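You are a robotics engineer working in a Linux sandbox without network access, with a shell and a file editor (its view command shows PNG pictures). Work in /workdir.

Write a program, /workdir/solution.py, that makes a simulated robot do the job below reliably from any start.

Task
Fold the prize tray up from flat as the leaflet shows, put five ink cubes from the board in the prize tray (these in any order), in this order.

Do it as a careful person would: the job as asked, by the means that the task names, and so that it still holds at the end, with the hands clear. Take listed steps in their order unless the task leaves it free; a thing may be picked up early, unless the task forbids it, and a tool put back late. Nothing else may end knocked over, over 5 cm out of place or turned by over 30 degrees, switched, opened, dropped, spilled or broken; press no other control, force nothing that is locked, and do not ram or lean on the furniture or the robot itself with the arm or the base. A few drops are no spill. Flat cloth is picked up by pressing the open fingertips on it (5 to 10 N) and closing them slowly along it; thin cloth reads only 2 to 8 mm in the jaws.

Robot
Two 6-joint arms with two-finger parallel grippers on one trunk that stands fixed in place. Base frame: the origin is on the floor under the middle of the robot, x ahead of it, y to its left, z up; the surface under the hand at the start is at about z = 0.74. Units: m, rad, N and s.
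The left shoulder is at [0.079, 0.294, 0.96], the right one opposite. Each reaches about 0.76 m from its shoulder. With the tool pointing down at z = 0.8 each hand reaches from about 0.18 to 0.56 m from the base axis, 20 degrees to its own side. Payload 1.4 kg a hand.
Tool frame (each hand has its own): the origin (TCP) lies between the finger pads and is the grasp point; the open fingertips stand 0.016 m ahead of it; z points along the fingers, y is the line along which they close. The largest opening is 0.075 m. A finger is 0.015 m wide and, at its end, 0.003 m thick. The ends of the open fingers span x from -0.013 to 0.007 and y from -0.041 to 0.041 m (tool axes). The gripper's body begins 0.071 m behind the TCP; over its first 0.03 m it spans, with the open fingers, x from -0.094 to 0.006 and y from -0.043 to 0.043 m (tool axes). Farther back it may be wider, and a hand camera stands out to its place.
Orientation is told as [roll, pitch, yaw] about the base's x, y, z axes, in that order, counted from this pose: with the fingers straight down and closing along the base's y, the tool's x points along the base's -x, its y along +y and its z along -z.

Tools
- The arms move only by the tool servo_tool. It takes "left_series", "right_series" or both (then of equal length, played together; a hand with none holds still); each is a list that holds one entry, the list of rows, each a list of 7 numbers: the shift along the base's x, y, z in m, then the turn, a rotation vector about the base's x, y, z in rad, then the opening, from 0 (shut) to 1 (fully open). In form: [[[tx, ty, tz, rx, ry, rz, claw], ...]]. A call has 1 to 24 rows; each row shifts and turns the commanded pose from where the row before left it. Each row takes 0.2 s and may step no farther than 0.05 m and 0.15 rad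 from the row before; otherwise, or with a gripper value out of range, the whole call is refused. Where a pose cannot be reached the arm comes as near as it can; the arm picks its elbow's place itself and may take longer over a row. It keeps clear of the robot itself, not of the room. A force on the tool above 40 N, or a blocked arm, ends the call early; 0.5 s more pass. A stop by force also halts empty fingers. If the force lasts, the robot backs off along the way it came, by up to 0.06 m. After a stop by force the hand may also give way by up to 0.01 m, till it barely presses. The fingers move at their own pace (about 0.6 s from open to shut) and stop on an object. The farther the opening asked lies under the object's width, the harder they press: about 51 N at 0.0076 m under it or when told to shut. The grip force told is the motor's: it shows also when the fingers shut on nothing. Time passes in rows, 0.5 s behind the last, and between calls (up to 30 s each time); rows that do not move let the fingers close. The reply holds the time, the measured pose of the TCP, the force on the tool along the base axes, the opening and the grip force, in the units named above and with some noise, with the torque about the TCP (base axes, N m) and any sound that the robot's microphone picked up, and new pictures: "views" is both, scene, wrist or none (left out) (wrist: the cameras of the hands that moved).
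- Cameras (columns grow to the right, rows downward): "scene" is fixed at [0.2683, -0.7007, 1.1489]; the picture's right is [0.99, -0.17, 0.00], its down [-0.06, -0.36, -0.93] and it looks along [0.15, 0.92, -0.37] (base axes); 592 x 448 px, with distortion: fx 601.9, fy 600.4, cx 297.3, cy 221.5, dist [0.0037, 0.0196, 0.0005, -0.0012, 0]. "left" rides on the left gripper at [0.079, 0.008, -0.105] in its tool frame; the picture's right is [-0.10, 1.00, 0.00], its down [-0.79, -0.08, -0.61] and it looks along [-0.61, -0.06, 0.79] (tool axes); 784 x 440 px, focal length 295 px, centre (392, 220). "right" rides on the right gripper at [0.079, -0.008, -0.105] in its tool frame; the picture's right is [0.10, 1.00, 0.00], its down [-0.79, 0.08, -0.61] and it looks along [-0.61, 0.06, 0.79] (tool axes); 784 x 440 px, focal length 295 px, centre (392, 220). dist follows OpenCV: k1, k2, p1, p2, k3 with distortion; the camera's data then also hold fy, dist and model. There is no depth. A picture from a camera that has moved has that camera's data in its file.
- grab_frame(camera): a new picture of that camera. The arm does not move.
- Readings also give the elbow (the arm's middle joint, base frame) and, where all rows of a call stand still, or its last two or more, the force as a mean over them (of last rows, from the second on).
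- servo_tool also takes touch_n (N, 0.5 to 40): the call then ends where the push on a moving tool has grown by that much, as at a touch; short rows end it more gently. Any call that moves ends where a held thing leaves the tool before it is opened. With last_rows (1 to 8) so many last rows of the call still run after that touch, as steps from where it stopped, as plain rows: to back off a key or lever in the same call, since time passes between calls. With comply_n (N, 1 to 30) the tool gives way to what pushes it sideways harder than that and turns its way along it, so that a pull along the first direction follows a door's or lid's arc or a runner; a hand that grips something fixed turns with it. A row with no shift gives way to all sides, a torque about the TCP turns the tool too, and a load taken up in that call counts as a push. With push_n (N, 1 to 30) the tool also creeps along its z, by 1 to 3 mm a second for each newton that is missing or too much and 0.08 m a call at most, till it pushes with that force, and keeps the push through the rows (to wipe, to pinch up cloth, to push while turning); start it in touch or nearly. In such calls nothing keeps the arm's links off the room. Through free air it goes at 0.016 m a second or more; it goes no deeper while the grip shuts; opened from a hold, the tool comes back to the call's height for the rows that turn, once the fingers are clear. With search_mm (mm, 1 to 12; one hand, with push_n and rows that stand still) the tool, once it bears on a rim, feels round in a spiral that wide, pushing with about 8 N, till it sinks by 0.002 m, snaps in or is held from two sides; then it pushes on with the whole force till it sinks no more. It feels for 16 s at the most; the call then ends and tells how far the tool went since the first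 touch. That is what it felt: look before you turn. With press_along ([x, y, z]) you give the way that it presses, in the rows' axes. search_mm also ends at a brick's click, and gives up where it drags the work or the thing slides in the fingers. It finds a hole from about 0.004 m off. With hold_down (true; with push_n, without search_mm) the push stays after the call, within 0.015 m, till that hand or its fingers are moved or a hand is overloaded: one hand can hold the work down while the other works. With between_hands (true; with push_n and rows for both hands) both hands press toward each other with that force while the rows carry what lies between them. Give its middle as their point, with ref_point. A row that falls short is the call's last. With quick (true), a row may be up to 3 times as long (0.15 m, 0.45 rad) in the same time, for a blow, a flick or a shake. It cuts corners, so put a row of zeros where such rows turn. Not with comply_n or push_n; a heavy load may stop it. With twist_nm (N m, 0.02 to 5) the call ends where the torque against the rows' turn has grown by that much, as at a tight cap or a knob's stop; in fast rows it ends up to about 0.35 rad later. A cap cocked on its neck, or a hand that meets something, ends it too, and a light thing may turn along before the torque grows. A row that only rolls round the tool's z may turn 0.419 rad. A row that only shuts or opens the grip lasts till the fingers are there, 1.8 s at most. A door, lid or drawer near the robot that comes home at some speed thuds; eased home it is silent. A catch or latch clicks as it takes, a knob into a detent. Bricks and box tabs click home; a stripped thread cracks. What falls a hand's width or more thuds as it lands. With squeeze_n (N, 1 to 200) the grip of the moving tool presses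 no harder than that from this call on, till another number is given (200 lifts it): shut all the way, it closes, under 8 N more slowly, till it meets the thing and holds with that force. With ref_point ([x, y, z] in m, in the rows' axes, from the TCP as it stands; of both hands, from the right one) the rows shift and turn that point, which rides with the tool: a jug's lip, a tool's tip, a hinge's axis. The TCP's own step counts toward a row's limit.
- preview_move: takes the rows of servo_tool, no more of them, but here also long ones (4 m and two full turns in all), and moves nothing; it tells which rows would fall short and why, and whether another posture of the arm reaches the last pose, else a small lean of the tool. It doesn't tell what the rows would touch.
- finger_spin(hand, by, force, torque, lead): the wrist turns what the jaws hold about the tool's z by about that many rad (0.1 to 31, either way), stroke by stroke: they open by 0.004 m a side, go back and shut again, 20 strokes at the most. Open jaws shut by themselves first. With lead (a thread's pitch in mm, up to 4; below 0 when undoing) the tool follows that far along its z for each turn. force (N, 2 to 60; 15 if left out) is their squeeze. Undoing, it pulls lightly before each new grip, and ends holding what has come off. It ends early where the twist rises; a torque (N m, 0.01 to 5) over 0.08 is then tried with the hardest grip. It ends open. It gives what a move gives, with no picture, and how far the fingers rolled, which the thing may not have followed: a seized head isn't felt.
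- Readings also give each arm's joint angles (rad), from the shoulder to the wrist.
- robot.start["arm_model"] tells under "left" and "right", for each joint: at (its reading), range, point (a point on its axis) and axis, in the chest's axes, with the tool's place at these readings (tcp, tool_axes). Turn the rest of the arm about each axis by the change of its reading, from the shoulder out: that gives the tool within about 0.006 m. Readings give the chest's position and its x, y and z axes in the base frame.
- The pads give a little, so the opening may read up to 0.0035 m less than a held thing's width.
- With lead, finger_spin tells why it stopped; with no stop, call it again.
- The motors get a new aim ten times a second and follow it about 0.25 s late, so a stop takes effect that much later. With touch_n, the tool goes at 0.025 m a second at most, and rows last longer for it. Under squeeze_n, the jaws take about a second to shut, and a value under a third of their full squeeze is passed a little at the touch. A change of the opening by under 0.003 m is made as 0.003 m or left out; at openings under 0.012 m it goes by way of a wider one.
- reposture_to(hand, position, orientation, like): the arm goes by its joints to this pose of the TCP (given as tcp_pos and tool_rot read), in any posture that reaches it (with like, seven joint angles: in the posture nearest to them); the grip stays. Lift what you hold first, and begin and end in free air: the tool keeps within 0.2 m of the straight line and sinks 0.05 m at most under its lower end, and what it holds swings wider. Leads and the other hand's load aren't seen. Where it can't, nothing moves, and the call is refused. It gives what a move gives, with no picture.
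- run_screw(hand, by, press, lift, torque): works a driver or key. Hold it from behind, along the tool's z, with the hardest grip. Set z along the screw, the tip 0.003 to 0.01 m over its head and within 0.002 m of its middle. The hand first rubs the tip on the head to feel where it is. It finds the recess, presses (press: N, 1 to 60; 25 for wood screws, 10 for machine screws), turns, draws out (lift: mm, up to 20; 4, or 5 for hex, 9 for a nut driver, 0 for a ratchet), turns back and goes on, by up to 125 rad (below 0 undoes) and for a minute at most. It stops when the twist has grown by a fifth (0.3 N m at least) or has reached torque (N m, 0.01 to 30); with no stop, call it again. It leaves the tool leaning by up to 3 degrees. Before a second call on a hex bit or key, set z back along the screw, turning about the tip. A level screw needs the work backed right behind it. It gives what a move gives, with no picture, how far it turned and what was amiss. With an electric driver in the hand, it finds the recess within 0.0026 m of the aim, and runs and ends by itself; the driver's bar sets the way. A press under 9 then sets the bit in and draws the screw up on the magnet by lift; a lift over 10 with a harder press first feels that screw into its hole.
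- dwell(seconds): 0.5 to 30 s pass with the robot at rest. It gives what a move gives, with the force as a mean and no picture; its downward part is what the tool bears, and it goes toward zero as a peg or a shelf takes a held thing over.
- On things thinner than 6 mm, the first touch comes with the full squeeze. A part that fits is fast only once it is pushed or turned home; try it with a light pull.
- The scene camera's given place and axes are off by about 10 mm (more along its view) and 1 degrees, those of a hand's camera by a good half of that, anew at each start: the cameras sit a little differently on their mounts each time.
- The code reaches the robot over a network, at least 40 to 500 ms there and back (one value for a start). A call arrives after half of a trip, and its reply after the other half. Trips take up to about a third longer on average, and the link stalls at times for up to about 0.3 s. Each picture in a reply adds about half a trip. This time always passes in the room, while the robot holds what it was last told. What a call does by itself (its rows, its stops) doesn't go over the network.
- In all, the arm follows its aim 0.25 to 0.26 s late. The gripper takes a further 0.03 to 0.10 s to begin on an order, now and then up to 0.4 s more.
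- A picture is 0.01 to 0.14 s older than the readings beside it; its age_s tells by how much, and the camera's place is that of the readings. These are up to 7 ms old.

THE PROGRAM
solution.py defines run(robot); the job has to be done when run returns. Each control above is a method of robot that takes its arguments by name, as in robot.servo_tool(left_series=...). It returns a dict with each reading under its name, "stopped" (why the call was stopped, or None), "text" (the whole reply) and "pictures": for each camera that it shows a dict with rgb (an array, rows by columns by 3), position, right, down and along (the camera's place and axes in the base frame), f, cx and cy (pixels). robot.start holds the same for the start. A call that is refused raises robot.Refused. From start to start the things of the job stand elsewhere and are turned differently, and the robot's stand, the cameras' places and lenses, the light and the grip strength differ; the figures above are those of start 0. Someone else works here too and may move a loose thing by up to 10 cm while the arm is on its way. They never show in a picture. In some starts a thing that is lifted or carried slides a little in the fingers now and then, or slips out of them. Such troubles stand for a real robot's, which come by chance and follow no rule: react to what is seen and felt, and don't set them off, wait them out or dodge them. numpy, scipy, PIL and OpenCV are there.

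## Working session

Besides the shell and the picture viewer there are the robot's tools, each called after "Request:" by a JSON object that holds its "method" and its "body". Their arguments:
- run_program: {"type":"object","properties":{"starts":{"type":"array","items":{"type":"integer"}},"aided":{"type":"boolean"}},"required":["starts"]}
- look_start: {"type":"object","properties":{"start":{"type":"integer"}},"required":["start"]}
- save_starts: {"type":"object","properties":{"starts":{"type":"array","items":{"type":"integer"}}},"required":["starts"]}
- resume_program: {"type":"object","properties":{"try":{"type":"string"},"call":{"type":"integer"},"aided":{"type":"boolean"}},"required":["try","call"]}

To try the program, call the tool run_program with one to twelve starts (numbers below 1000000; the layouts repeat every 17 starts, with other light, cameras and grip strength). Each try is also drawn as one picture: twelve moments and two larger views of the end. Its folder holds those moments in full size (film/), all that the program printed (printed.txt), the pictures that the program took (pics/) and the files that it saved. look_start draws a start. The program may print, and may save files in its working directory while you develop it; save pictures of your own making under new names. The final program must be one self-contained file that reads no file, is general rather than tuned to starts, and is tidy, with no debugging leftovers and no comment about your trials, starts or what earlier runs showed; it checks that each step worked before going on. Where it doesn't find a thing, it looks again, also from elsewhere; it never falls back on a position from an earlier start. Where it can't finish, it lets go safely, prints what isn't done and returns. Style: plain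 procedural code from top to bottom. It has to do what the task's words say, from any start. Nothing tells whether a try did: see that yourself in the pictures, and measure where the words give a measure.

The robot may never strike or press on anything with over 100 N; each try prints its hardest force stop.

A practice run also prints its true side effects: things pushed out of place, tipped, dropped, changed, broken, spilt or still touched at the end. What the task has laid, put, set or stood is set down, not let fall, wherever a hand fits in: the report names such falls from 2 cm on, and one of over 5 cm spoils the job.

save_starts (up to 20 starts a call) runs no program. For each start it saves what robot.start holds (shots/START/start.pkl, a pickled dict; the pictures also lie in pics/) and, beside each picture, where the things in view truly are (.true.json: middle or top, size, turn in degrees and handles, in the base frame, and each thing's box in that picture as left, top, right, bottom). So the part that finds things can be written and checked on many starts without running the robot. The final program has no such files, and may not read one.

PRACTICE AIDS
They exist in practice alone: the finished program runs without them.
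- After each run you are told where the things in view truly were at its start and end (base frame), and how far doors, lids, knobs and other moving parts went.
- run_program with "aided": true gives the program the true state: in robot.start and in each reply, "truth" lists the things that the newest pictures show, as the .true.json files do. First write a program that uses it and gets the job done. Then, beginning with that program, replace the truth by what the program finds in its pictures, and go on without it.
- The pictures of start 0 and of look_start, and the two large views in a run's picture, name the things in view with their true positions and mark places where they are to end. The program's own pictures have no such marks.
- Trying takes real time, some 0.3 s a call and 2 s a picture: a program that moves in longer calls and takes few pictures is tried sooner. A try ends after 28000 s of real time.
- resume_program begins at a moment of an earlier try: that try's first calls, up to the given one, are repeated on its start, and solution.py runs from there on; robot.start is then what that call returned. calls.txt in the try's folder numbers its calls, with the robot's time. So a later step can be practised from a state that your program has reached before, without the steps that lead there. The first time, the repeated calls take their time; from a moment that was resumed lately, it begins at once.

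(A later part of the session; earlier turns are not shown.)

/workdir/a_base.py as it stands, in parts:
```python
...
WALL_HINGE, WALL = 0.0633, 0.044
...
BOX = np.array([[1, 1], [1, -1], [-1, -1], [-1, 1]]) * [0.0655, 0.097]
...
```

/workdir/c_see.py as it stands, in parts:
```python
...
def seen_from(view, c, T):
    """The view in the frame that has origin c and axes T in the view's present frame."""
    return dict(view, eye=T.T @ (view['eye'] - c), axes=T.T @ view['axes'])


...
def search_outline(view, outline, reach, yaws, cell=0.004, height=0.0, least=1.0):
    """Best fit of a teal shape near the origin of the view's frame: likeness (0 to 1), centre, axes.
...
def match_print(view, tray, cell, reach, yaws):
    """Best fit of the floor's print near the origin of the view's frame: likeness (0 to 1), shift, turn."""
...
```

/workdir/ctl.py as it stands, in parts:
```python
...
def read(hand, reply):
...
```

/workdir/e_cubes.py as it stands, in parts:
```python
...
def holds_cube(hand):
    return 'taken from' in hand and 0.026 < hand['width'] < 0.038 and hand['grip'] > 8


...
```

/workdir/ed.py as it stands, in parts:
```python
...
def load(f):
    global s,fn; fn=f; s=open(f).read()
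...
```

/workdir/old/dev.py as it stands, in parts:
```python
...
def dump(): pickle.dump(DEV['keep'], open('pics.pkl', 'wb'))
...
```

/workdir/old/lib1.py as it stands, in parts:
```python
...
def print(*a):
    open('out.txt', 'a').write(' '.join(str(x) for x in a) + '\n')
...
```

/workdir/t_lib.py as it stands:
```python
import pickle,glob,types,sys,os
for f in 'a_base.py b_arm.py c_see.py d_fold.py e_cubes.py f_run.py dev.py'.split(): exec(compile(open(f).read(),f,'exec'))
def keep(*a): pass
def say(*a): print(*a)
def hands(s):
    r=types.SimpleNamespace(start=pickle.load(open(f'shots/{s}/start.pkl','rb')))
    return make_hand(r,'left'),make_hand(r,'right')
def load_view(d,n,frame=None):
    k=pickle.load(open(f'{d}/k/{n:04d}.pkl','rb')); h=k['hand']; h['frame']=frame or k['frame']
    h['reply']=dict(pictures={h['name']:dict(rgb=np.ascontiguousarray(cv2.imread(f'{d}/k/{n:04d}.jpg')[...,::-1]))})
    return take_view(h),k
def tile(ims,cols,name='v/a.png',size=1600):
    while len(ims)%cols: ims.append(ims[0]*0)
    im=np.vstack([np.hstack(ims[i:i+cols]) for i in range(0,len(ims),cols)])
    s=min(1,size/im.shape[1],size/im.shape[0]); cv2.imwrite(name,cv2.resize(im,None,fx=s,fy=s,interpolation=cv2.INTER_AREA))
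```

```bash
cd /workdir; b=$(ls runs | sort | tail -1); cat runs/$b/out.txt runs/$b/printed.txt| cut -c1-400; echo; grep -n "inside\|cubes\|plan\|CRASH\|reseat\|lost\|STATE" runs/075_start89/out.txt | cut -c1-230
```

```text
401 UNBENT r at 62,-360,166 e 0,0,0 F 8,4,2 w74.3   | 384,276,-91 bw:80 fw:80 
True [0.91  0.984 1.029 0.677 1.466 0.899] [0.905 0.979 1.078 0.632 1.447 0.905] [-0.011 -0.092  0.073]
[0.916, 1.318, 0.0, 0.33, 1.037, 1.47, 0.906] [0.3869, 0.211, 0.8428] None
[0.916, 1.318, 0.0, 0.33, 1.037, 1.47, 0.906] [0.3869, 0.211, 0.8428] None
[0.916, 1.319, 0.0, 0.33, 1.037, 1.47, 0.906] [0.3869, 0.2111, 0.8428] None
True [-0.321  0.168  1.868  1.12   1.578 -0.354] [0.3067, -0.3991, 0.9247]

16:STATE cal call 19 real 64 cpu 9
69:STATE walls call 226 real 458 cpu 32
72:STATE held1_232 call 232 real 471 cpu 33
112:STATE tuck1_339 call 339 real 731 cpu 39
142:STATE tuck1_377 call 377 real 795 cpu 40
161:STATE end1 call 401 real 829 cpu 41
170:STATE held-1_416 call 416 real 861 cpu 42
224:STATE tuck-1_564 call 564 real 1188 cpu 49
243:STATE end2 call 588 real 1234 cpu 50
244:inside p0.82 0.82 [-1. -1.] -0.1 []
245:inside p0.83 0.83 [0. 1.] 0.1 []
246:inside p0.77 0.77 [1. 0.] -0.2 []
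247:inside p0.62 0.62 [-1. -0.] 0.1 []
248:594 cubes [[413.0, -164.0, 31.0, 40.0], [418.0, -242.0, 30.0, 45.0]]
249:595 cubes [[413.0, -164.0, 31.0, 40.0], [418.0, -242.0, 30.0, 45.0], [496.0, -201.0, 31.0, 35.0]]
250:596 cubes [[413.0, -164.0, 31.0, 40.0], [418.0, -242.0, 30.0, 45.0], [496.0, -201.0, 31.0, 35.0]]
251:597 cubes [[413.0, -164.0, 31.0, 40.0], [418.0, -242.0, 30.0, 45.0], [496.0, -201.0, 31.0, 35.0], [334.0, -169.0, 29.0, 55.0], [338.0, -247.0, 29.0, 13.0]]
252:plan left 0.222 22 [ 0.334 -0.169  0.029] -83.724 [-0.024 -0.048  0.022] 0.072
264:plan right 0.224 12 [ 0.413 -0.164  0.031] -0.908 [ 0.024 -0.048  0.022] 90.255
276:plan right 0.278 12 [ 0.418 -0.242  0.03 ] 4.855 [-0.024  0.     0.022] 91.33
289:plan right 0.28 12 [ 0.496 -0.201  0.031] 6.959 [0.024 0.    0.022] 89.506
312:inside p0.50 0.50 [ 2. 46.] -3.6 [[-24.0, -1.0, 21.0], [-21.0, -51.0, 21.0], [27.0, -52.0, 23.0]]
313:inside p0.51 0.51 [ 1. -1.] 0.3 [[-24.0, -1.0, 21.0], [-21.0, -51.0, 21.0], [27.0, -52.0, 23.0]]
314:inside p0.39 0.39 [1. 1.] -0.1 [[-24.0, -1.0, 21.0], [-21.0, -51.0, 21.0], [27.0, -52.0, 23.0]]
315:inside p0.42 0.42 [-1. -1.] 0.3 [[-24.0, -1.0, 21.0], [-21.0, -51.0, 21.0], [27.0, -52.0, 23.0]]
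316:675 cubes []
317:676 cubes [[493.0, -201.0, 31.0, 39.0]]
318:677 cubes [[493.0, -201.0, 31.0, 39.0]]
319:678 cubes [[493.0, -201.0, 31.0, 39.0], [338.0, -247.0, 30.0, 13.0]]
320:plan right 0.28 12 [ 0.493 -0.201  0.031] 7.953 [0.024 0.    0.022] 90.438
342:inside p0.51 0.51 [0. 3.] -2.4 [[-25.0, -1.0, 21.0], [-21.0, -51.0, 21.0], [26.0, -52.0, 23.0]]
343:inside p0.51 0.51 [ 0. -1.] 0.2 [[-25.0, -1.0, 21.0], [-21.0, -51.0, 21.0], [26.0, -52.0, 23.0]]
344:inside p0.38 0.38 [1. 1.] -0.1 [[-25.0, -1.0, 21.0], [-21.0, -51.0, 21.0], [26.0, -52.0, 23.0]]
345:inside p0.42 0.42 [-1. -1.] 0.2 [[-25.0, -1.0, 21.0], [-21.0, -51.0, 21.0], [26.0, -52.0, 23.0]]
346:708 cubes []
347:709 cubes [[489.0, -202.0, 31.0, 38.0]]
348:710 cubes [[489.0, -202.0, 31.0, 38.0]]
349:711 cubes [[489.0, -202.0, 31.0, 38.0], [338.0, -247.0, 30.0, 14.0]]
350:plan right 0.28 12 [ 0.489 -0.202  0.031] 7.646 [0.024 0.    0.022] 90.425
371:inside p0.50 0.50 [ 1. 50.] -4.4 [[-24.0, -1.0, 21.0], [-21.0, -51.0, 21.0], [26.0, -53.0, 23.0]]
372:inside p0.50 0.50 [ 1. -1.] 0.3 [[-24.0, -1.0, 21.0], [-21.0, -51.0, 21.0], [26.0, -53.0, 23.0]]
373:inside p0.40 0.40 [1. 1.] -0.1 [[-24.0, -1.0, 21.0], [-21.0, -51.0, 21.0], [26.0, -53.0, 23.0]]
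374:inside p0.42 0.42 [-1. -0.] 0.6 [[-24.0, -1.0, 21.0], [-21.0, -51.0, 21.0], [26.0, -53.0, 23.0]]
375:741 cubes []
376:742 cubes [[486.0, -204.0, 31.0, 41.0]]
377:743 cubes [[486.0, -204.0, 31.0, 41.0]]
378:744 cubes [[486.0, -204.0, 31.0, 41.0], [338.0, -247.0, 30.0, 16.0]]
379:plan right 0.28 12 [ 0.486 -0.204  0.031] 7.847 [0.024 0.    0.022] 90.761
400:inside p0.50 0.50 [1. 1.] -3.7 [[-24.0, -1.0, 21.0], [-21.0, -51.0, 22.0], [25.0, -53.0, 23.0]]
401:inside p0.50 0.50 [ 0. -0.] 0.0 [[-24.0, -1.0, 21.0], [-21.0, -51.0, 22.0], [25.0, -53.0, 23.0]]
402:inside p0.39 0.39 [1. 0.] 0.3 [[-24.0, -1.0, 21.0], [-21.0, -51.0, 22.0], [25.0, -53.0, 23.0]]
403:inside p0.43 0.43 [-1. -0.] 0.1 [[-24.0, -1.0, 21.0], [-21.0, -51.0, 22.0], [25.0, -53.0, 23.0]]
404:773 cubes []
405:774 cubes [[484.0, -206.0, 31.0, 37.0]]
406:775 cubes [[484.0, -206.0, 31.0, 37.0]]
407:776 cubes [[484.0, -206.0, 31.0, 37.0], [338.0, -247.0, 31.0, 13.0]]
408:plan right 0.28 12 [ 0.484 -0.206  0.031] 8.264 [0.024 0.    0.022] 90.453
429:inside p0.52 0.52 [-3.  3.] -0.6 [[-24.0, -1.0, 21.0], [-20.0, -51.0, 22.0], [25.0, -54.0, 23.0]]
430:inside p0.50 0.50 [ 0. -0.] 0.4 [[-24.0, -1.0, 21.0], [-20.0, -51.0, 22.0], [25.0, -54.0, 23.0]]
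431:inside p0.39 0.39 [1. 0.] 0.1 [[-24.0, -1.0, 21.0], [-20.0, -51.0, 22.0], [25.0, -54.0, 23.0]]
432:inside p0.42 0.42 [-1. -1.] 0.2 [[-24.0, -1.0, 21.0], [-20.0, -51.0, 22.0], [25.0, -54.0, 23.0]]
433:805 cubes []
434:806 cubes [[482.0, -207.0, 31.0, 40.0]]
435:807 cubes [[482.0, -207.0, 31.0, 40.0]]
436:808 cubes [[482.0, -207.0, 31.0, 40.0]]
437:809 cubes [[482.0, -207.0, 31.0, 40.0]]
438:810 cubes [[482.0, -207.0, 31.0, 40.0]]
439:811 cubes [[482.0, -207.0, 31.0, 40.0]]
440:813 cubes [[482.0, -207.0, 31.0, 40.0]]
441:814 cubes [[482.0, -207.0, 31.0, 40.0]]
442:815 cubes [[482.0, -207.0, 31.0, 40.0]]
443:816 cubes [[482.0, -207.0, 31.0, 40.0]]
444:817 cubes [[482.0, -207.0, 31.0, 40.0]]
445:818 cubes [[482.0, -207.0, 31.0, 40.0]]
446:819 cubes [[482.0, -207.0, 31.0, 40.0]]
447:plan right 0.28 12 [ 0.482 -0.207  0.031] 8.524 [0.024 0.    0.022] 90.497
468:inside p0.50 0.50 [ 3. 24.] -2.2 [[-25.0, -1.0, 21.0], [-22.0, -51.0, 21.0], [24.0, -55.0, 23.0]]
469:inside p0.49 0.49 [ 0. -0.] 0.0 [[-25.0, -1.0, 21.0], [-22.0, -51.0, 21.0], [24.0, -55.0, 23.0]]
470:inside p0.38 0.38 [0. 1.] 0.1 [[-25.0, -1.0, 21.0], [-22.0, -51.0, 21.0], [24.0, -55.0, 23.0]]
471:inside p0.41 0.41 [-1. -1.] -0.1 [[-25.0, -1.0, 21.0], [-22.0, -51.0, 21.0], [24.0, -55.0, 23.0]]
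472:849 cubes []
473:850 cubes [[479.0, -206.0, 31.0, 42.0]]
474:851 cubes [[479.0, -206.0, 31.0, 42.0]]
475:852 cubes [[479.0, -206.0, 31.0, 42.0], [337.0, -247.0, 31.0, 13.0]]
476:plan right 0.28 12 [ 0.479 -0.206  0.031] 8.461 [0.024 0.    0.022] 90.275
495:CRASH Traceback (most recent call last):
499:    raise ValueError('only %d ink cubes are seen in the tray' % len(inside))
500:ValueError: only 3 ink cubes are seen in the tray
503:inside p0.51 0.51 [-3.  3.] -1.4 [[-24.0, -1.0, 21.0], [-20.0, -52.0, 21.0], [26.0, -55.0, 23.0]]
504:inside p0.49 0.49 [ 1. -0.] 0.4 [[-24.0, -1.0, 21.0], [-20.0, -52.0, 21.0], [26.0, -55.0, 23.0]]
505:inside p0.40 0.40 [ 1. -0.] 0.0 [[-24.0, -1.0, 21.0], [-20.0, -52.0, 21.0], [26.0, -55.0, 23.0]]
506:inside p0.42 0.42 [-2. -0.] 0.1 [[-24.0, -1.0, 21.0], [-20.0, -52.0, 21.0], [26.0, -55.0, 23.0]]
507:880 cubes []
508:881 cubes [[476.0, -208.0, 31.0, 42.0]]
509:882 cubes [[476.0, -208.0, 31.0, 42.0]]
510:883 cubes [[476.0, -208.0, 31.0, 42.0], [338.0, -247.0, 30.0, 15.0]]
511:plan right 0.28 12 [ 0.476 -0.208  0.031] 8.928 [0.024 0.    0.022] 90.354
528:inside p0.51 0.51 [-2.  3.] -1.4 [[-24.0, -1.0, 21.0], [-20.0, -52.0, 21.0], [26.0, -55.0, 23.0]]
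529:inside p0.49 0.49 [ 2. -0.] 0.4 [[-24.0, -1.0, 21.0], [-20.0, -52.0, 21.0], [26.0, -55.0, 23.0]]
530:inside p0.41 0.41 [1. 0.] -0.0 [[-24.0, -1.0, 21.0], [-20.0, -52.0, 21.0], [26.0, -55.0, 23.0]]
531:inside p0.42 0.42 [-1. -1.] 0.1 [[-24.0, -1.0, 21.0], [-20.0, -52.0, 21.0], [26.0, -55.0, 23.0]]
532:907 cubes []
533:908 cubes [[472.0, -211.0, 31.0, 42.0]]
534:909 cubes [[472.0, -211.0, 31.0, 42.0]]
535:910 cubes [[472.0, -211.0, 31.0, 42.0], [338.0, -247.0, 30.0, 8.0]]
536:plan right 0.28 12 [ 0.472 -0.211  0.031] 8.763 [0.024 0.    0.022] 90.4
557:inside p0.51 0.51 [1. 1.] -4.4 [[-24.0, -1.0, 21.0], [-21.0, -51.0, 22.0], [24.0, -56.0, 23.0]]
558:inside p0.50 0.50 [ 1. -0.] 0.4 [[-24.0, -1.0, 21.0], [-21.0, -51.0, 22.0], [24.0, -56.0, 23.0]]
559:inside p0.40 0.40 [1. 0.] -0.1 [[-24.0, -1.0, 21.0], [-21.0, -51.0, 22.0], [24.0, -56.0, 23.0]]
560:inside p0.41 0.41 [-1. -0.] 0.1 [[-24.0, -1.0, 21.0], [-21.0, -51.0, 22.0], [24.0, -56.0, 23.0]]
561:939 cubes []
562:940 cubes [[468.0, -213.0, 31.0, 34.0]]
563:941 cubes [[468.0, -213.0, 31.0, 34.0]]
564:942 cubes [[468.0, -213.0, 31.0, 34.0]]
565:943 cubes [[468.0, -213.0, 31.0, 34.0]]
566:944 cubes [[468.0, -213.0, 31.0, 34.0]]
567:945 cubes [[468.0, -213.0, 31.0, 34.0]]
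568:947 cubes [[468.0, -213.0, 31.0, 34.0]]
569:948 cubes [[468.0, -213.0, 31.0, 34.0]]
570:949 cubes [[468.0, -213.0, 31.0, 34.0]]
571:950 cubes [[468.0, -213.0, 31.0, 34.0]]
572:951 cubes [[468.0, -213.0, 31.0, 34.0]]
573:952 cubes [[468.0, -213.0, 31.0, 34.0]]
574:953 cubes [[468.0, -213.0, 31.0, 34.0]]
575:plan right 0.28 12 [ 0.468 -0.213  0.031] 7.681 [0.024 0.    0.022] 90.492
594:inside p0.51 0.51 [ 2. 56.] -4.4 [[-24.0, -1.0, 21.0], [-21.0, -51.0, 21.0], [24.0, -56.0, 23.0]]
595:inside p0.51 0.51 [ 1. -1.] 0.3 [[-24.0, -1.0, 21.0], [-21.0, -51.0, 21.0], [24.0, -56.0, 23.0]]
596:inside p0.41 0.41 [1. 1.] -0.1 [[-24.0, -1.0, 21.0], [-21.0, -51.0, 21.0], [24.0, -56.0, 23.0]]
597:inside p0.41 0.41 [-1. -1.] 0.2 [[-24.0, -1.0, 21.0], [-21.0, -51.0, 21.0], [24.0, -56.0, 23.0]]
598:981 cubes []
599:982 cubes [[466.0, -215.0, 31.0, 8.0]]
600:983 cubes [[466.0, -215.0, 31.0, 8.0]]
601:984 cubes [[466.0, -215.0, 31.0, 8.0], [338.0, -247.0, 30.0, 13.0]]
602:plan right 0.28 12 [ 0.466 -0.215  0.031] 8.402 [0.024 0.    0.022] 90.467
621:inside p0.52 0.52 [ 3. 55.] -4.3 [[-24.0, -1.0, 21.0], [-21.0, -51.0, 21.0], [24.0, -57.0, 23.0]]
622:inside p0.51 0.51 [ 0. -1.] 0.4 [[-24.0, -1.0, 21.0], [-21.0, -51.0, 21.0], [24.0, -57.0, 23.0]]
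623:inside p0.39 0.39 [1. 1.] -0.2 [[-24.0, -1.0, 21.0], [-21.0, -51.0, 21.0], [24.0, -57.0, 23.0]]
624:inside p0.41 0.41 [-2. -1.] -0.1 [[-24.0, -1.0, 21.0], [-21.0, -51.0, 21.0], [24.0, -57.0, 23.0]]
625:1011 cubes []
626:1012 cubes []
627:1013 cubes []
628:1014 cubes [[338.0, -247.0, 30.0, 16.0], [464.0, -218.0, 29.0, 25.0]]
629:plan right 0.28 12 [ 0.338 -0.247  0.03 ] -1.942 [0.024 0.    0.022] 90.208
654:inside p0.51 0.51 [2. 1.] -2.2 [[-24.0, -1.0, 21.0], [-21.0, -51.0, 21.0], [23.0, -57.0, 24.0]]
655:inside p0.52 0.52 [ 1. -0.] 0.3 [[-24.0, -1.0, 21.0], [-21.0, -51.0, 21.0], [23.0, -57.0, 24.0]]
656:inside p0.41 0.41 [1. 0.] -0.2 [[-24.0, -1.0, 21.0], [-21.0, -51.0, 21.0], [23.0, -57.0, 24.0]]
657:inside p0.42 0.42 [-2. -1.] 0.3 [[-24.0, -1.0, 21.0], [-21.0, -51.0, 21.0], [23.0, -57.0, 24.0]]
658:1049 cubes []
659:1050 cubes []
660:1051 cubes []
661:1052 cubes [[335.0, -249.0, 29.0, 15.0], [464.0, -218.0, 28.0, 22.0]]
662:plan right 0.28 12 [ 0.335 -0.249  0.029] -2.687 [0.024 0.    0.022] 90.514
683:inside p0.50 0.50 [ 2. -1.] -4.4 [[-25.0, -1.0, 21.0], [-21.0, -51.0, 22.0], [23.0, -58.0, 24.0]]
684:inside p0.54 0.54 [1. 1.] 0.2 [[-25.0, -1.0, 21.0], [-21.0, -51.0, 22.0], [23.0, -58.0, 24.0]]
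685:inside p0.41 0.41 [ 1. -0.] -0.0 [[-25.0, -1.0, 21.0], [-21.0, -51.0, 22.0], [23.0, -58.0, 24.0]]
686:inside p0.42 0.42 [-1.  0.] 0.2 [[-25.0, -1.0, 21.0], [-21.0, -51.0, 22.0], [23.0, -58.0, 24.0]]
687:1081 cubes []
688:1082 cubes []
689:1083 cubes []
690:1084 cubes [[463.0, -218.0, 29.0, 24.0]]
691:1085 cubes [[463.0, -218.0, 29.0, 24.0]]
692:1086 cubes [[463.0, -218.0, 29.0, 24.0]]
693:1087 cubes [[463.0, -218.0, 29.0, 24.0]]
694:1089 cubes [[463.0, -218.0, 29.0, 24.0]]
695:1090 cubes [[463.0, -218.0, 29.0, 24.0]]
696:1091 cubes [[463.0, -218.0, 29.0, 24.0]]
697:1092 cubes [[463.0, -218.0, 29.0, 24.0]]
698:1093 cubes [[463.0, -218.0, 29.0, 24.0]]
699:1094 cubes [[463.0, -218.0, 29.0, 24.0]]
700:1095 cubes [[463.0, -218.0, 29.0, 24.0]]
701:plan right 0.28 12 [ 0.463 -0.218  0.029] 8.276 [0.024 0.    0.022] 90.527
722:CRASH Traceback (most recent call last):
726:    raise ValueError('only %d ink cubes are seen in the tray' % len(inside))
727:ValueError: only 3 ink cubes are seen in the tray
730:inside p0.51 0.51 [-1.  2.] -2.8 [[-24.0, -1.0, 21.0], [-20.0, -51.0, 22.0], [23.0, -59.0, 24.0]]
731:inside p0.54 0.54 [ 0. -1.] 0.6 [[-24.0, -1.0, 21.0], [-20.0, -51.0, 22.0], [23.0, -59.0, 24.0]]
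732:inside p0.41 0.41 [1. 0.] -0.2 [[-24.0, -1.0, 21.0], [-20.0, -51.0, 22.0], [23.0, -59.0, 24.0]]
733:inside p0.41 0.41 [-2. -0.] 0.3 [[-24.0, -1.0, 21.0], [-20.0, -51.0, 22.0], [23.0, -59.0, 24.0]]
734:1127 cubes []
735:1128 cubes []
736:1129 cubes []
737:1130 cubes [[461.0, -218.0, 29.0, 24.0]]
738:1131 cubes [[461.0, -218.0, 29.0, 24.0]]
739:1132 cubes [[461.0, -218.0, 29.0, 24.0]]
740:1133 cubes [[461.0, -218.0, 29.0, 24.0]]
741:1135 cubes [[461.0, -218.0, 29.0, 24.0]]
742:1136 cubes [[461.0, -218.0, 29.0, 24.0]]
743:1137 cubes [[461.0, -218.0, 29.0, 24.0]]
744:1138 cubes [[461.0, -218.0, 29.0, 24.0]]
745:1139 cubes [[461.0, -218.0, 29.0, 24.0]]
746:1140 cubes [[461.0, -218.0, 29.0, 24.0]]
747:1141 cubes [[461.0, -218.0, 29.0, 24.0]]
748:plan right 0.28 12 [ 0.461 -0.218  0.029] 8.181 [0.024 0.    0.022] 90.501
766:inside p0.51 0.51 [ 2. 54.] -4.5 [[-24.0, -1.0, 22.0], [-21.0, -51.0, 21.0], [23.0, -59.0, 23.0]]
767:inside p0.52 0.52 [ 1. -1.] 0.4 [[-24.0, -1.0, 22.0], [-21.0, -51.0, 21.0], [23.0, -59.0, 23.0]]
768:inside p0.41 0.41 [1. 0.] -0.2 [[-24.0, -1.0, 22.0], [-21.0, -51.0, 21.0], [23.0, -59.0, 23.0]]
769:inside p0.41 0.41 [-1. -0.] 0.3 [[-24.0, -1.0, 22.0], [-21.0, -51.0, 21.0], [23.0, -59.0, 23.0]]
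770:1167 cubes []
771:1168 cubes []
772:1169 cubes []
773:1170 cubes [[333.0, -255.0, 30.0, 11.0], [458.0, -223.0, 29.0, 22.0]]
774:plan right 0.28 12 [ 0.333 -0.255  0.03 ] -3.488 [0.024 0.    0.022] 90.54
788:plan right 0.28 12 [ 0.458 -0.223  0.029] 8.706 [-0.024  0.048  0.022] 92.54
802:inside p0.24 0.70 [-5.  1.] 1.0 [[-18.0, -0.0, 21.0], [-17.0, 48.0, 23.0], [-14.0, -51.0, 21.0], [30.0, -58.0, 24.0], [34.0, -21.0, 23.0]]
```

```bash
cd /workdir; sed -n '264,311p;320,341p;774,806p' runs/075_start89/out.txt | cut -c1-190
```

```text
plan right 0.224 12 [ 0.413 -0.164  0.031] -0.908 [ 0.024 -0.048  0.022] 90.255
614 cube [ 413.111 -164.604   31.112] [ 413.239 -164.054   30.703] 0.405
616 at cube r at 412,-165,17 e -1,-0,-1 F 0,0,3 w49.5   | 376,88,90 397,139,22 486,-200,30 328,-247,30 408,-243,30 404,-165,30
617 gripped r at 412,-165,15 e -1,-1,-3 F 2,-0,2 w31.8   | 376,88,90 397,139,22 486,-200,30 328,-247,30 408,-243,30 404,-166,30
618 lifted r at 412,-166,75 e -0,-1,-0 F -1,-0,-3 w31.8   | 376,88,90 397,139,22 404,-166,89 328,-247,30 408,-243,30 486,-200,30
619 over r at 24,-51,76 e -0,-3,1 F 6,7,-1 w31.8   | 376,88,90 397,139,22 353,143,90t1 328,-247,30 408,-243,30 486,-200,30
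tray p0.43 0.43 [-0.  0.] 1.1
622 low r at 24,-48,20 e -0,0,5 F -0,-0,1 w31.8   | 376,88,90 397,139,22 352,139,34 328,-247,30 408,-243,30 486,-200,30
623 low r at 24,-48,17 e -0,-0,2 F 8,9,1 w31.8   | 376,88,90 397,139,22 351,140,31t1 328,-247,30 408,-243,30 486,-200,30
624 down r at 25,-46,7 e 1,2,-2 F -1,-2,6 w31.8   | 376,88,90 397,139,22 349,138,22t1 328,-247,30 408,-243,30 486,-200,30
626 opened r at 26,-46,8 e 0,-0,1 F 0,-2,-0 w41.7   | 376,88,90 397,139,22 349,138,22 328,-247,30 408,-243,30 486,-200,30
627 risen r at 27,-46,72 e 1,-0,-3 F 0,3,-3 w41.7   | 376,88,90 397,139,22 349,138,22 328,-247,30 408,-243,30 486,-200,30
plan right 0.278 12 [ 0.418 -0.242  0.03 ] 4.855 [-0.024  0.     0.022] 91.33
628 cube [ 417.473 -243.603   30.466] [ 417.576 -241.668   30.06 ] 0.51
630 at cube r at 416,-244,17 e -1,-1,-1 F 0,-0,2 w49.8   | 376,88,90 397,139,22 349,138,22 328,-247,30 408,-243,30 486,-200,30
631 at cube r at 417,-242,16 e -0,1,-1 F -6,-1,1 w49.8   | 376,88,90 397,139,22 349,138,22 328,-247,30 408,-243,30 486,-200,30
632 gripped r at 417,-242,17 e -0,2,-1 F -1,-1,1 w31.8   | 376,88,90 397,139,22 349,138,22 328,-247,30 408,-242,30 486,-200,30
633 lifted r at 417,-242,75 e -1,-0,0 F -1,0,-3 w31.8   | 376,88,90 397,139,22 349,138,22 408,-243,88t1 328,-247,30 486,-200,30
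634 over r at -24,0,76 e 0,0,1 F 8,7,-2 w31.8   | 376,88,90 397,139,22 349,138,22 401,91,89 328,-247,30 486,-200,30
tray p0.51 0.51 [1. 0.] -1.8
636 low r at -24,-1,16 e -0,-1,1 F 0,1,-0 w31.8   | 376,88,90 397,139,22 349,138,22 401,91,29t1 328,-247,30 486,-200,30
637 low r at -24,1,13 e 0,1,-2 F 3,4,-0 w31.8   | 376,88,90 397,139,22 349,138,22 400,89,26 328,-247,30 486,-200,30
638 down r at -24,1,8 e 0,1,-1 F -5,-4,8 w31.8   | 376,88,90 397,139,22 349,138,22 401,88,22 328,-247,30 486,-200,30
640 opened r at -24,2,9 e -0,0,1 F 5,6,1 w41.7   | 376,88,90 397,139,22 349,138,22 401,88,22 328,-247,30 486,-200,30
641 risen r at -26,4,68 e -1,2,-7 F 1,-0,-2 w41.7   | 376,88,90 397,139,22 349,138,22 401,88,22 328,-247,30 486,-200,30
plan right 0.28 12 [ 0.496 -0.201  0.031] 6.959 [0.024 0.    0.022] 89.506
642 cube [ 495.419 -200.514   31.035] [ 496.032 -201.093   31.007] 0.353
644 at cube r at 496,-200,18 e 0,0,0 F -0,0,2 w49.8   | 376,88,90 397,139,22 349,138,22 401,88,22 328,-247,30 486,-200,30
645 gripped r at 496,-200,17 e 1,1,-1 F 3,1,4 w31.8   | 376,88,90 397,139,22 349,138,22 401,88,22 328,-247,30 486,-199,30
646 lifted r at 497,-199,74 e 1,1,-1 F 4,-1,-3 w31.8   | 376,88,90 397,139,22 349,138,22 401,88,22 487,-200,85 328,-247,30
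647 over r at 26,-2,77 e 2,-2,2 F 5,7,-2 w31.8   | 376,88,90 397,139,22 349,138,22 401,88,22 351,92,89 328,-247,30
tray p0.30 0.76 [  3. -17.] 1.0
648 over r at 22,1,76 e -2,1,1 F 4,6,-1 w31.8   | 376,88,90 397,139,22 349,138,22 401,88,22 352,105,88 328,-247,30
tray p0.26 0.73 [ -1. -11.] 1.0
649 over r at 24,1,75 e 0,1,-0 F 6,7,-0 w31.8   | 376,88,90 397,139,22 349,138,22 401,88,22 351,115,87 328,-247,30
tray p0.23 0.69 [  0. -10.] 1.0
652 low r at 24,-2,29 e 0,-2,15 F -6,-8,7 w31.8   | 376,88,90 397,139,22 349,138,22 401,88,22 350,128,42 328,-247,30
653 low r at 22,-1,28 e -2,-1,13 F -1,-3,12 w31.8   | 376,88,90 397,139,22 350,138,22 401,88,22 350,128,42t1 328,-247,30
654 risen r at 23,3,57 e 1,4,-18 F 0,1,-2 w31.8   | 376,88,90 397,139,22 350,138,22 401,88,22 349,124,68t1 328,-247,30
655 over r at 24,1,73 e -1,1,-2 F -4,-3,-1 w31.8   | 376,88,90 397,139,22 350,138,22 401,88,22 351,124,83t1 328,-247,30
tray p0.27 0.71 [-3. -5.] 1.0
658 low r at 23,-1,29 e -1,-1,14 F -1,-1,7 w31.8   | 376,88,90 397,139,22 350,138,22 401,88,22 353,131,42 328,-247,30
659 low r at 22,0,28 e -2,0,13 F 6,8,9 w31.8   | 376,88,90 397,139,22 350,139,22 401,88,22 353,131,42t1 328,-247,30
660 risen r at 21,1,61 e -1,1,-14 F 5,6,-2 w31.8   | 376,88,90 397,139,22 350,139,22 401,88,22 354,130,72 328,-247,30
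664 low r at 496,-200,24 e 0,1,-0 F -1,-1,2 w31.8   | 376,88,90 397,139,22 350,139,22 401,88,22 486,-200,37 328,-247,30
665 down r at 492,-200,17 e -3,1,-1 F 0,0,6 w31.8   | 376,88,90 397,139,22 350,139,22 401,88,22 483,-200,30t1 328,-247,30
667 opened r at 493,-198,17 e 0,2,1 F -2,-0,2 w41.7   | 376,88,90 397,139,22 350,139,22 401,88,22 483,-200,30 328,-247,30
668 risen r at 492,-197,72 e -1,1,-3 F -1,-1,-3 w41.7   | 376,88,90 397,139,22 350,139,22 401,88,22 483,-200,30 328,-247,30
plan right 0.28 12 [ 0.493 -0.201  0.031] 7.953 [0.024 0.    0.022] 90.438
679 cube [ 492.343 -201.034   30.854] [ 492.9   -200.946   31.202] 0.363
681 at cube r at 491,-201,18 e -1,-0,-0 F 3,1,-0 w50.1   | 376,88,90 397,139,22 350,139,22 401,88,22 483,-200,30 328,-247,30
682 at cube r at 492,-201,17 e 0,1,-1 F 7,2,-2 w50.1   | 376,88,90 397,139,22 350,139,22 401,88,22 483,-200,30 328,-247,30
683 gripped r at 492,-200,16 e -0,1,-2 F 1,0,-1 w31.8   | 376,88,90 397,139,22 350,139,22 401,88,22 483,-199,30 328,-247,30
684 lifted r at 492,-200,74 e -0,-0,-1 F -1,-0,-4 w31.8   | 376,88,90 397,139,22 350,139,22 401,88,22 483,-201,88t1 328,-247,30
685 over r at 24,0,77 e 0,0,2 F 5,6,-0 w31.8   | 376,88,90 397,139,22 350,139,22 401,88,22 352,88,91 328,-247,30
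tray p0.32 0.78 [  2. -16.] 1.0
686 over r at 23,-0,76 e -1,-0,1 F 5,6,-2 w31.8   | 376,88,90 397,139,22 350,139,22 401,88,22 351,104,90 328,-247,30
tray p0.26 0.73 [ -1. -12.] 1.0
687 over r at 24,0,75 e 0,0,-0 F 4,6,-1 w31.8   | 376,88,90 397,139,22 350,139,22 401,88,22 351,115,89t1 328,-247,30
tray p0.23 0.70 [  0. -10.] 1.0
689 low r at 23,-0,27 e -1,-0,12 F -2,-3,7 w31.8   | 376,88,90 397,139,22 350,139,22 401,89,22 352,124,42 328,-247,30
690 low r at 23,-1,26 e -1,-1,11 F -2,-2,11 w31.8   | 376,88,90 397,139,22 350,139,22 401,89,22 352,125,42t1 328,-247,30
691 risen r at 23,2,57 e 0,3,-18 F -4,-5,-2 w31.8   | 376,88,90 397,139,22 351,140,22 401,89,22 351,123,69t1 328,-247,30
692 over r at 24,-1,75 e 0,-1,0 F -6,-6,-0 w31.8   | 376,88,90 397,139,22 351,140,22 401,89,22 351,125,88t1 328,-247,30
tray p0.27 0.68 [ 0. 35.] -1.0
696 low r at 494,-200,26 e 1,1,2 F 0,-0,2 w31.8   | 376,88,90 397,139,22 351,140,22 401,89,22 484,-199,41 328,-247,30
697 low r at 492,-201,24 e -1,0,-0 F 2,2,0 w31.8   | 376,88,90 397,139,22 351,140,22 401,89,22 483,-200,38 328,-247,30
698 down r at 488,-201,15 e -4,-0,-3 F 2,0,7 w31.8   | 376,88,90 397,139,22 351,140,22 401,89,22 479,-201,30t1 328,-247,30
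700 opened r at 486,-200,12 e -2,1,-3 F 1,0,3 w41.7   | 376,88,90 397,139,22 351,140,22 401,89,22 479,-201,30 328,-247,30
701 risen r at 484,-199,71 e -2,1,-4 F 0,-0,-3 w41.7   | 376,88,90 397,139,22 351,140,22 401,89,22 479,-201,30 328,-247,30
plan right 0.28 12 [ 0.333 -0.255  0.03 ] -3.488 [0.024 0.    0.022] 90.54
1171 cube [ 332.929 -255.104   30.184] [ 332.949 -254.618   30.011] 0.622
1173 at cube r at 331,-256,17 e -2,-1,0 F 0,0,2 w49.8   | 376,88,90 397,139,22 354,147,22 401,89,22 447,-223,30 324,-255,30
1174 at cube r at 332,-254,17 e -1,1,-1 F -4,-1,2 w49.8   | 376,88,90 397,139,22 354,147,22 401,89,22 447,-223,30 324,-255,30
1175 gripped r at 333,-254,17 e -0,1,-0 F -3,-1,1 w31.8   | 376,88,90 397,139,22 354,147,22 401,89,22 447,-223,30 324,-255,30
1176 lifted r at 335,-254,75 e 2,-0,0 F -0,-1,-2 w31.8   | 376,88,90 397,139,22 354,147,22 401,89,22 447,-223,30 327,-255,88
1177 over r at 24,-1,76 e -0,-1,1 F 4,5,-0 w31.8   | 376,88,90 397,139,22 354,147,22 401,89,22 447,-223,30 353,89,88t1
tray p0.33 0.75 [  2. -15.] 1.0
1178 over r at 24,2,75 e 0,2,0 F 5,6,-1 w31.8   | 376,88,90 397,139,22 354,147,22 401,89,22 447,-223,30 351,101,87
tray p0.26 0.75 [-1. -9.] 1.0
1180 low r at 23,1,15 e -1,1,1 F -0,-0,2 w31.8   | 376,88,90 397,139,22 354,147,22 401,89,22 447,-223,30 350,112,27
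1181 down r at 25,2,9 e 1,2,0 F -1,-3,6 w31.8   | 376,88,90 397,139,22 354,147,22 401,89,22 447,-223,30 349,110,22
1183 opened r at 24,2,10 e -1,-0,1 F -0,-0,2 w41.7   | 376,88,90 397,139,22 354,147,22 401,89,22 447,-223,30 350,110,22
1184 risen r at 23,3,70 e -1,1,-5 F 4,6,-2 w41.7   | 376,88,90 397,139,22 354,147,22 401,89,22 447,-223,30 349,109,22
plan right 0.28 12 [ 0.458 -0.223  0.029] 8.706 [-0.024  0.048  0.022] 92.54
1185 cube [ 456.689 -223.672   30.916] [ 457.839 -223.444   28.835] 0.368
1187 at cube r at 457,-225,17 e 0,-1,-1 F 3,0,2 w49.8   | 376,88,90 397,139,22 354,147,22 401,89,22 447,-223,30 349,109,22
1188 gripped r at 457,-226,16 e -0,-2,-2 F -2,0,2 w31.8   | 376,88,90 397,139,22 354,147,22 401,89,22 448,-225,30 349,109,22
1189 lifted r at 455,-225,74 e -1,1,-1 F -2,0,-3 w31.8   | 376,88,90 397,139,22 354,147,22 401,89,22 447,-224,88t1 349,109,22
1190 over r at -25,45,77 e -1,-3,2 F 4,4,1 w31.8   | 376,88,90 397,139,22 354,147,22 401,89,22 402,69,90 349,109,22
tray p0.47 0.47 [-0. 22.] -2.5
1191 over r at -24,51,72 e 0,3,-3 F -5,-5,0 w31.8   | 376,88,90 397,139,22 354,147,22 401,89,22 398,40,84t1 349,109,22
tray p0.39 0.39 [-3.  0.] -1.0
1194 low r at -23,47,18 e 1,-1,3 F -1,-1,2 w31.8   | 376,88,90 397,139,22 354,147,22 401,89,22 401,42,32t1 349,109,22
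1195 low r at -24,50,12 e 0,2,-3 F 5,5,1 w31.8   | 376,88,90 397,139,22 354,147,22 401,89,22 400,41,25t1 349,109,22
1196 down r at -24,50,8 e 0,2,-1 F -3,-3,7 w31.8   | 376,88,90 397,139,22 354,147,22 401,89,22 400,41,22t1 349,109,22
1198 opened r at -25,51,7 e -1,1,-1 F 4,4,2 w41.7   | 376,88,90 397,139,22 354,147,22 401,89,22 401,40,22 349,109,22
1199 risen r at -27,52,69 e -2,1,-6 F 1,1,-2 w41.7   | 376,88,90 397,139,22 354,147,22 401,89,22 401,40,22 349,109,22
inside p0.24 0.70 [-5.  1.] 1.0 [[-18.0, -0.0, 21.0], [-17.0, 48.0, 23.0], [-14.0, -51.0, 21.0], [30.0, -58.0, 24.0], [34.0, -21.0, 23.0]]
DONE 1201
1204 away l at 386,90,116 e 0,0,0 F -1,0,1 w73.8 H1  | 376,88,90 397,139,22 354,147,22 401,89,22 401,40,22 349,109,22
```

```bash
cd /workdir; cat > t_fill.py <<'E'
exec(open('t_lib.py').read())
import re
out=[]
for d in sys.argv[1:]:
    L,R,tray0=pickle.load(open(d+'/end2.pkl','rb'))[2]; n0=pickle.load(open(d+'/end2.pkl','rb'))[0]
    for f in sorted(glob.glob(d+'/k/*.pkl')):
        n=int(f[-8:-4])
        if n<=n0: continue
        k=pickle.load(open(f,'rb'))
        if 'filling' not in k['frame']: continue
        T=[t for t in k['truth'] if t['name']=='prize tray']
        if not T: continue
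        tray=dict(tray0,c=k['frame']['c'],T=k['frame']['T'])
        view,k=load_view(d,n,tray)
        _, shift, turn = match_print(view, tray, 0.003, 0.15, range(-40,41,4))
        lk, more, further = match_print(seen_from(view, shift, turn), tray, 0.001, 0.005, np.arange(-4, 4.1, 1))
        sp=shift+turn@more
        l2, s2, t2 = match_print(view, tray, 0.001, 0.012, np.arange(-6, 6.1, 1))
        lr, sr, tr_ = search_outline(view, BOX, 0.15, range(-40, 41, 4), 0.003, WALL, 0.4)
        st=tray['T'].T@(np.array(T[0]['centre'])-tray['c'])
        held=holds_cube(k['hand'])
        out.append((d,n,k['hand']['name'][0],held,st,lk,sp,l2,s2,lr,sr))
pickle.dump(out,open('fill_%s.pkl'%os.environ.get('TAG','a'),'wb'))
E
(TAG=a OMP_NUM_THREADS=1 python3 t_fill.py $(ls -d runs/074_start* ) > /dev/null &  TAG=b OMP_NUM_THREADS=1 python3 t_fill.py $(ls -d runs/075_start* | grep -v 91) >/dev/null; wait); python3 - <<'E'
import pickle,numpy as np
o=pickle.load(open('/workdir/fill_a.pkl','rb'))+pickle.load(open('/workdir/fill_b.pkl','rb'))
print(len(o))
f=lambda v:'%d,%d'%tuple(np.round(v[:2]*1000))
for d,n,h,held,st,lk,sp,l2,s2,lr,sr in o:
    if lk<0.36 and (not d.endswith('89') or n<760): print(d[5:],n,h,int(held),'true',f(st),'| glob %.2f'%lk,f(sp),'| loc %.2f'%l2,f(s2),'| rim %.2f'%lr,f(sr))
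E
```

```text
367
074_start69 688 l 0 true -3,5 | glob 0.21 56,117 | loc 0.25 -1,3 | rim 0.70 -6,3
074_start71 820 r 1 true 10,-3 | glob 0.33 0,0 | loc 0.33 0,0 | rim 0.82 3,0
074_start71 830 l 0 true 8,-2 | glob 0.28 -4,4 | loc 0.28 -4,4 | rim 0.68 -9,3
074_start74 703 l 0 true -8,-3 | glob 0.21 -37,-41 | loc 0.26 0,1 | rim 0.67 -3,0
074_start76 732 r 1 true 10,7 | glob 0.35 0,1 | loc 0.35 0,1 | rim 0.64 0,3
074_start76 760 l 0 true 13,9 | glob 0.22 60,102 | loc 0.28 3,4 | rim 0.68 -3,6
074_start77 653 r 1 true -7,-2 | glob 0.30 56,57 | loc 0.14 1,0 | rim 0.61 0,0
074_start77 663 l 0 true -3,0 | glob 0.35 4,5 | loc 0.35 4,5 | rim 0.61 -6,6
074_start79 933 l 0 true 0,-3 | glob 0.31 -1,1 | loc 0.31 -1,0 | rim 0.75 3,0
074_start83 576 r 1 true 6,1 | glob 0.29 52,106 | loc 0.28 -1,3 | rim 0.79 -3,3
074_start83 592 r 1 true 12,-1 | glob 0.29 6,-1 | loc 0.29 6,-1 | rim 0.69 9,-3
074_start83 602 l 0 true 3,-1 | glob 0.33 -2,3 | loc 0.33 -2,4 | rim 0.65 -9,6
074_start84 567 l 0 true -8,-3 | glob 0.34 0,4 | loc 0.34 0,4 | rim 0.74 -9,3
074_start94 571 r 1 true -8,-1 | glob 0.29 -6,47 | loc 0.25 0,-2 | rim 0.69 3,-12
074_start94 596 l 0 true -9,2 | glob 0.21 60,113 | loc 0.27 -1,6 | rim 0.62 -12,6
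075_start85 820 l 0 true 8,2 | glob 0.21 38,77 | loc 0.24 -1,5 | rim 0.69 -12,6
075_start87 591 r 1 true 7,3 | glob 0.33 0,1 | loc 0.32 0,1 | rim 0.66 0,0
075_start87 607 r 1 true 7,3 | glob 0.32 -17,7 | loc 0.34 2,1 | rim 0.78 6,0
075_start87 617 l 0 true 4,3 | glob 0.32 60,65 | loc 0.28 -3,5 | rim 0.63 -6,6
075_start88 576 r 1 true 12,-3 | glob 0.32 -8,24 | loc 0.40 0,0 | rim 0.70 0,-12
075_start88 601 l 0 true 12,-3 | glob 0.25 59,103 | loc 0.30 -1,2 | rim 0.71 -6,3
075_start89 647 r 1 true 11,2 | glob 0.30 2,0 | loc 0.30 2,0 | rim 0.76 0,-15
075_start89 648 r 1 true 8,19 | glob 0.26 0,52 | loc 0.19 -2,12 | rim 0.73 -3,-6
075_start89 649 r 1 true 9,29 | glob 0.23 -18,-11 | loc 0.17 -12,-12 | rim 0.69 0,-9
075_start89 655 r 1 true 10,39 | glob 0.27 -14,50 | loc 0.14 -12,-4 | rim 0.70 -3,-3
075_start89 685 r 1 true 11,0 | glob 0.33 2,-2 | loc 0.33 2,-2 | rim 0.78 0,-15
075_start89 686 r 1 true 9,16 | glob 0.26 1,51 | loc 0.21 -1,12 | rim 0.73 -3,-6
075_start89 687 r 1 true 10,28 | glob 0.22 -18,-13 | loc 0.16 -12,-12 | rim 0.70 0,-9
075_start89 692 r 1 true 11,37 | glob 0.27 -12,48 | loc 0.13 -12,-5 | rim 0.68 0,36
075_start89 717 r 1 true 11,0 | glob 0.32 2,-2 | loc 0.33 2,-2 | rim 0.80 0,-15
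075_start89 718 r 1 true 9,16 | glob 0.26 1,52 | loc 0.21 -1,12 | rim 0.74 -3,-6
075_start89 724 r 1 true 10,25 | glob 0.25 0,22 | loc 0.15 -1,8 | rim 0.71 0,-9
075_start89 725 r 1 true 12,35 | glob 0.27 -9,41 | loc 0.12 -12,-6 | rim 0.63 0,-9
075_start89 750 r 1 true 10,0 | glob 0.31 2,-2 | loc 0.32 2,-2 | rim 0.76 0,-15
075_start89 751 r 1 true 10,17 | glob 0.21 -1,81 | loc 0.20 0,12 | rim 0.73 0,-9
075_start89 756 r 1 true 10,27 | glob 0.25 -1,24 | loc 0.14 -1,10 | rim 0.71 0,-12
075_start89 757 r 1 true 12,39 | glob 0.27 -8,44 | loc 0.11 -12,-4 | rim 0.64 -3,39
075_start90 609 l 0 true -11,1 | glob 0.19 -46,78 | loc 0.26 1,4 | rim 0.69 -9,3
075_start92 638 l 0 true -6,5 | glob 0.35 1,5 | loc 0.35 1,5 | rim 0.67 -3,6
075_start93 548 r 1 true 11,6 | glob 0.30 3,-1 | loc 0.31 1,0 | rim 0.63 0,-6
075_start93 571 l 0 true 10,7 | glob 0.26 62,104 | loc 0.30 -2,2 | rim 0.66 -6,3
075_start95 612 l 0 true -12,2 | glob 0.28 88,155 | loc 0.29 4,2 | rim 0.64 0,3
075_start96 598 l 1 true 4,-4 | glob 0.32 -54,-74 | loc 0.28 2,-1 | rim 0.72 0,0
075_start96 629 l 1 true 2,-4 | glob 0.26 40,-123 | loc 0.21 -1,-1 | rim 0.64 -6,0
075_start96 638 l 0 true 6,-2 | glob 0.27 4,2 | loc 0.27 5,2 | rim 0.67 -3,3
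075_start97 552 l 1 true -21,2 | glob 0.33 0,0 | loc 0.33 0,0 | rim 0.57 6,-3
075_start97 554 l 1 true -21,2 | glob 0.32 0,1 | loc 0.32 0,1 | rim 0.57 9,-3
075_start97 556 l 1 true -20,2 | glob 0.32 1,1 | loc 0.31 1,1 | rim 0.58 9,-3
075_start97 558 l 1 true -21,2 | glob 0.32 0,1 | loc 0.33 0,1 | rim 0.59 9,0
075_start97 572 l 0 true -20,0 | glob 0.32 0,-2 | loc 0.33 0,-2 | rim 0.70 -3,-3
075_start97 592 l 0 true -20,3 | glob 0.25 40,73 | loc 0.28 1,1 | rim 0.75 6,0
075_start99 810 l 0 true 3,2 | glob 0.26 98,155 | loc 0.21 0,4 | rim 0.77 -3,3
```

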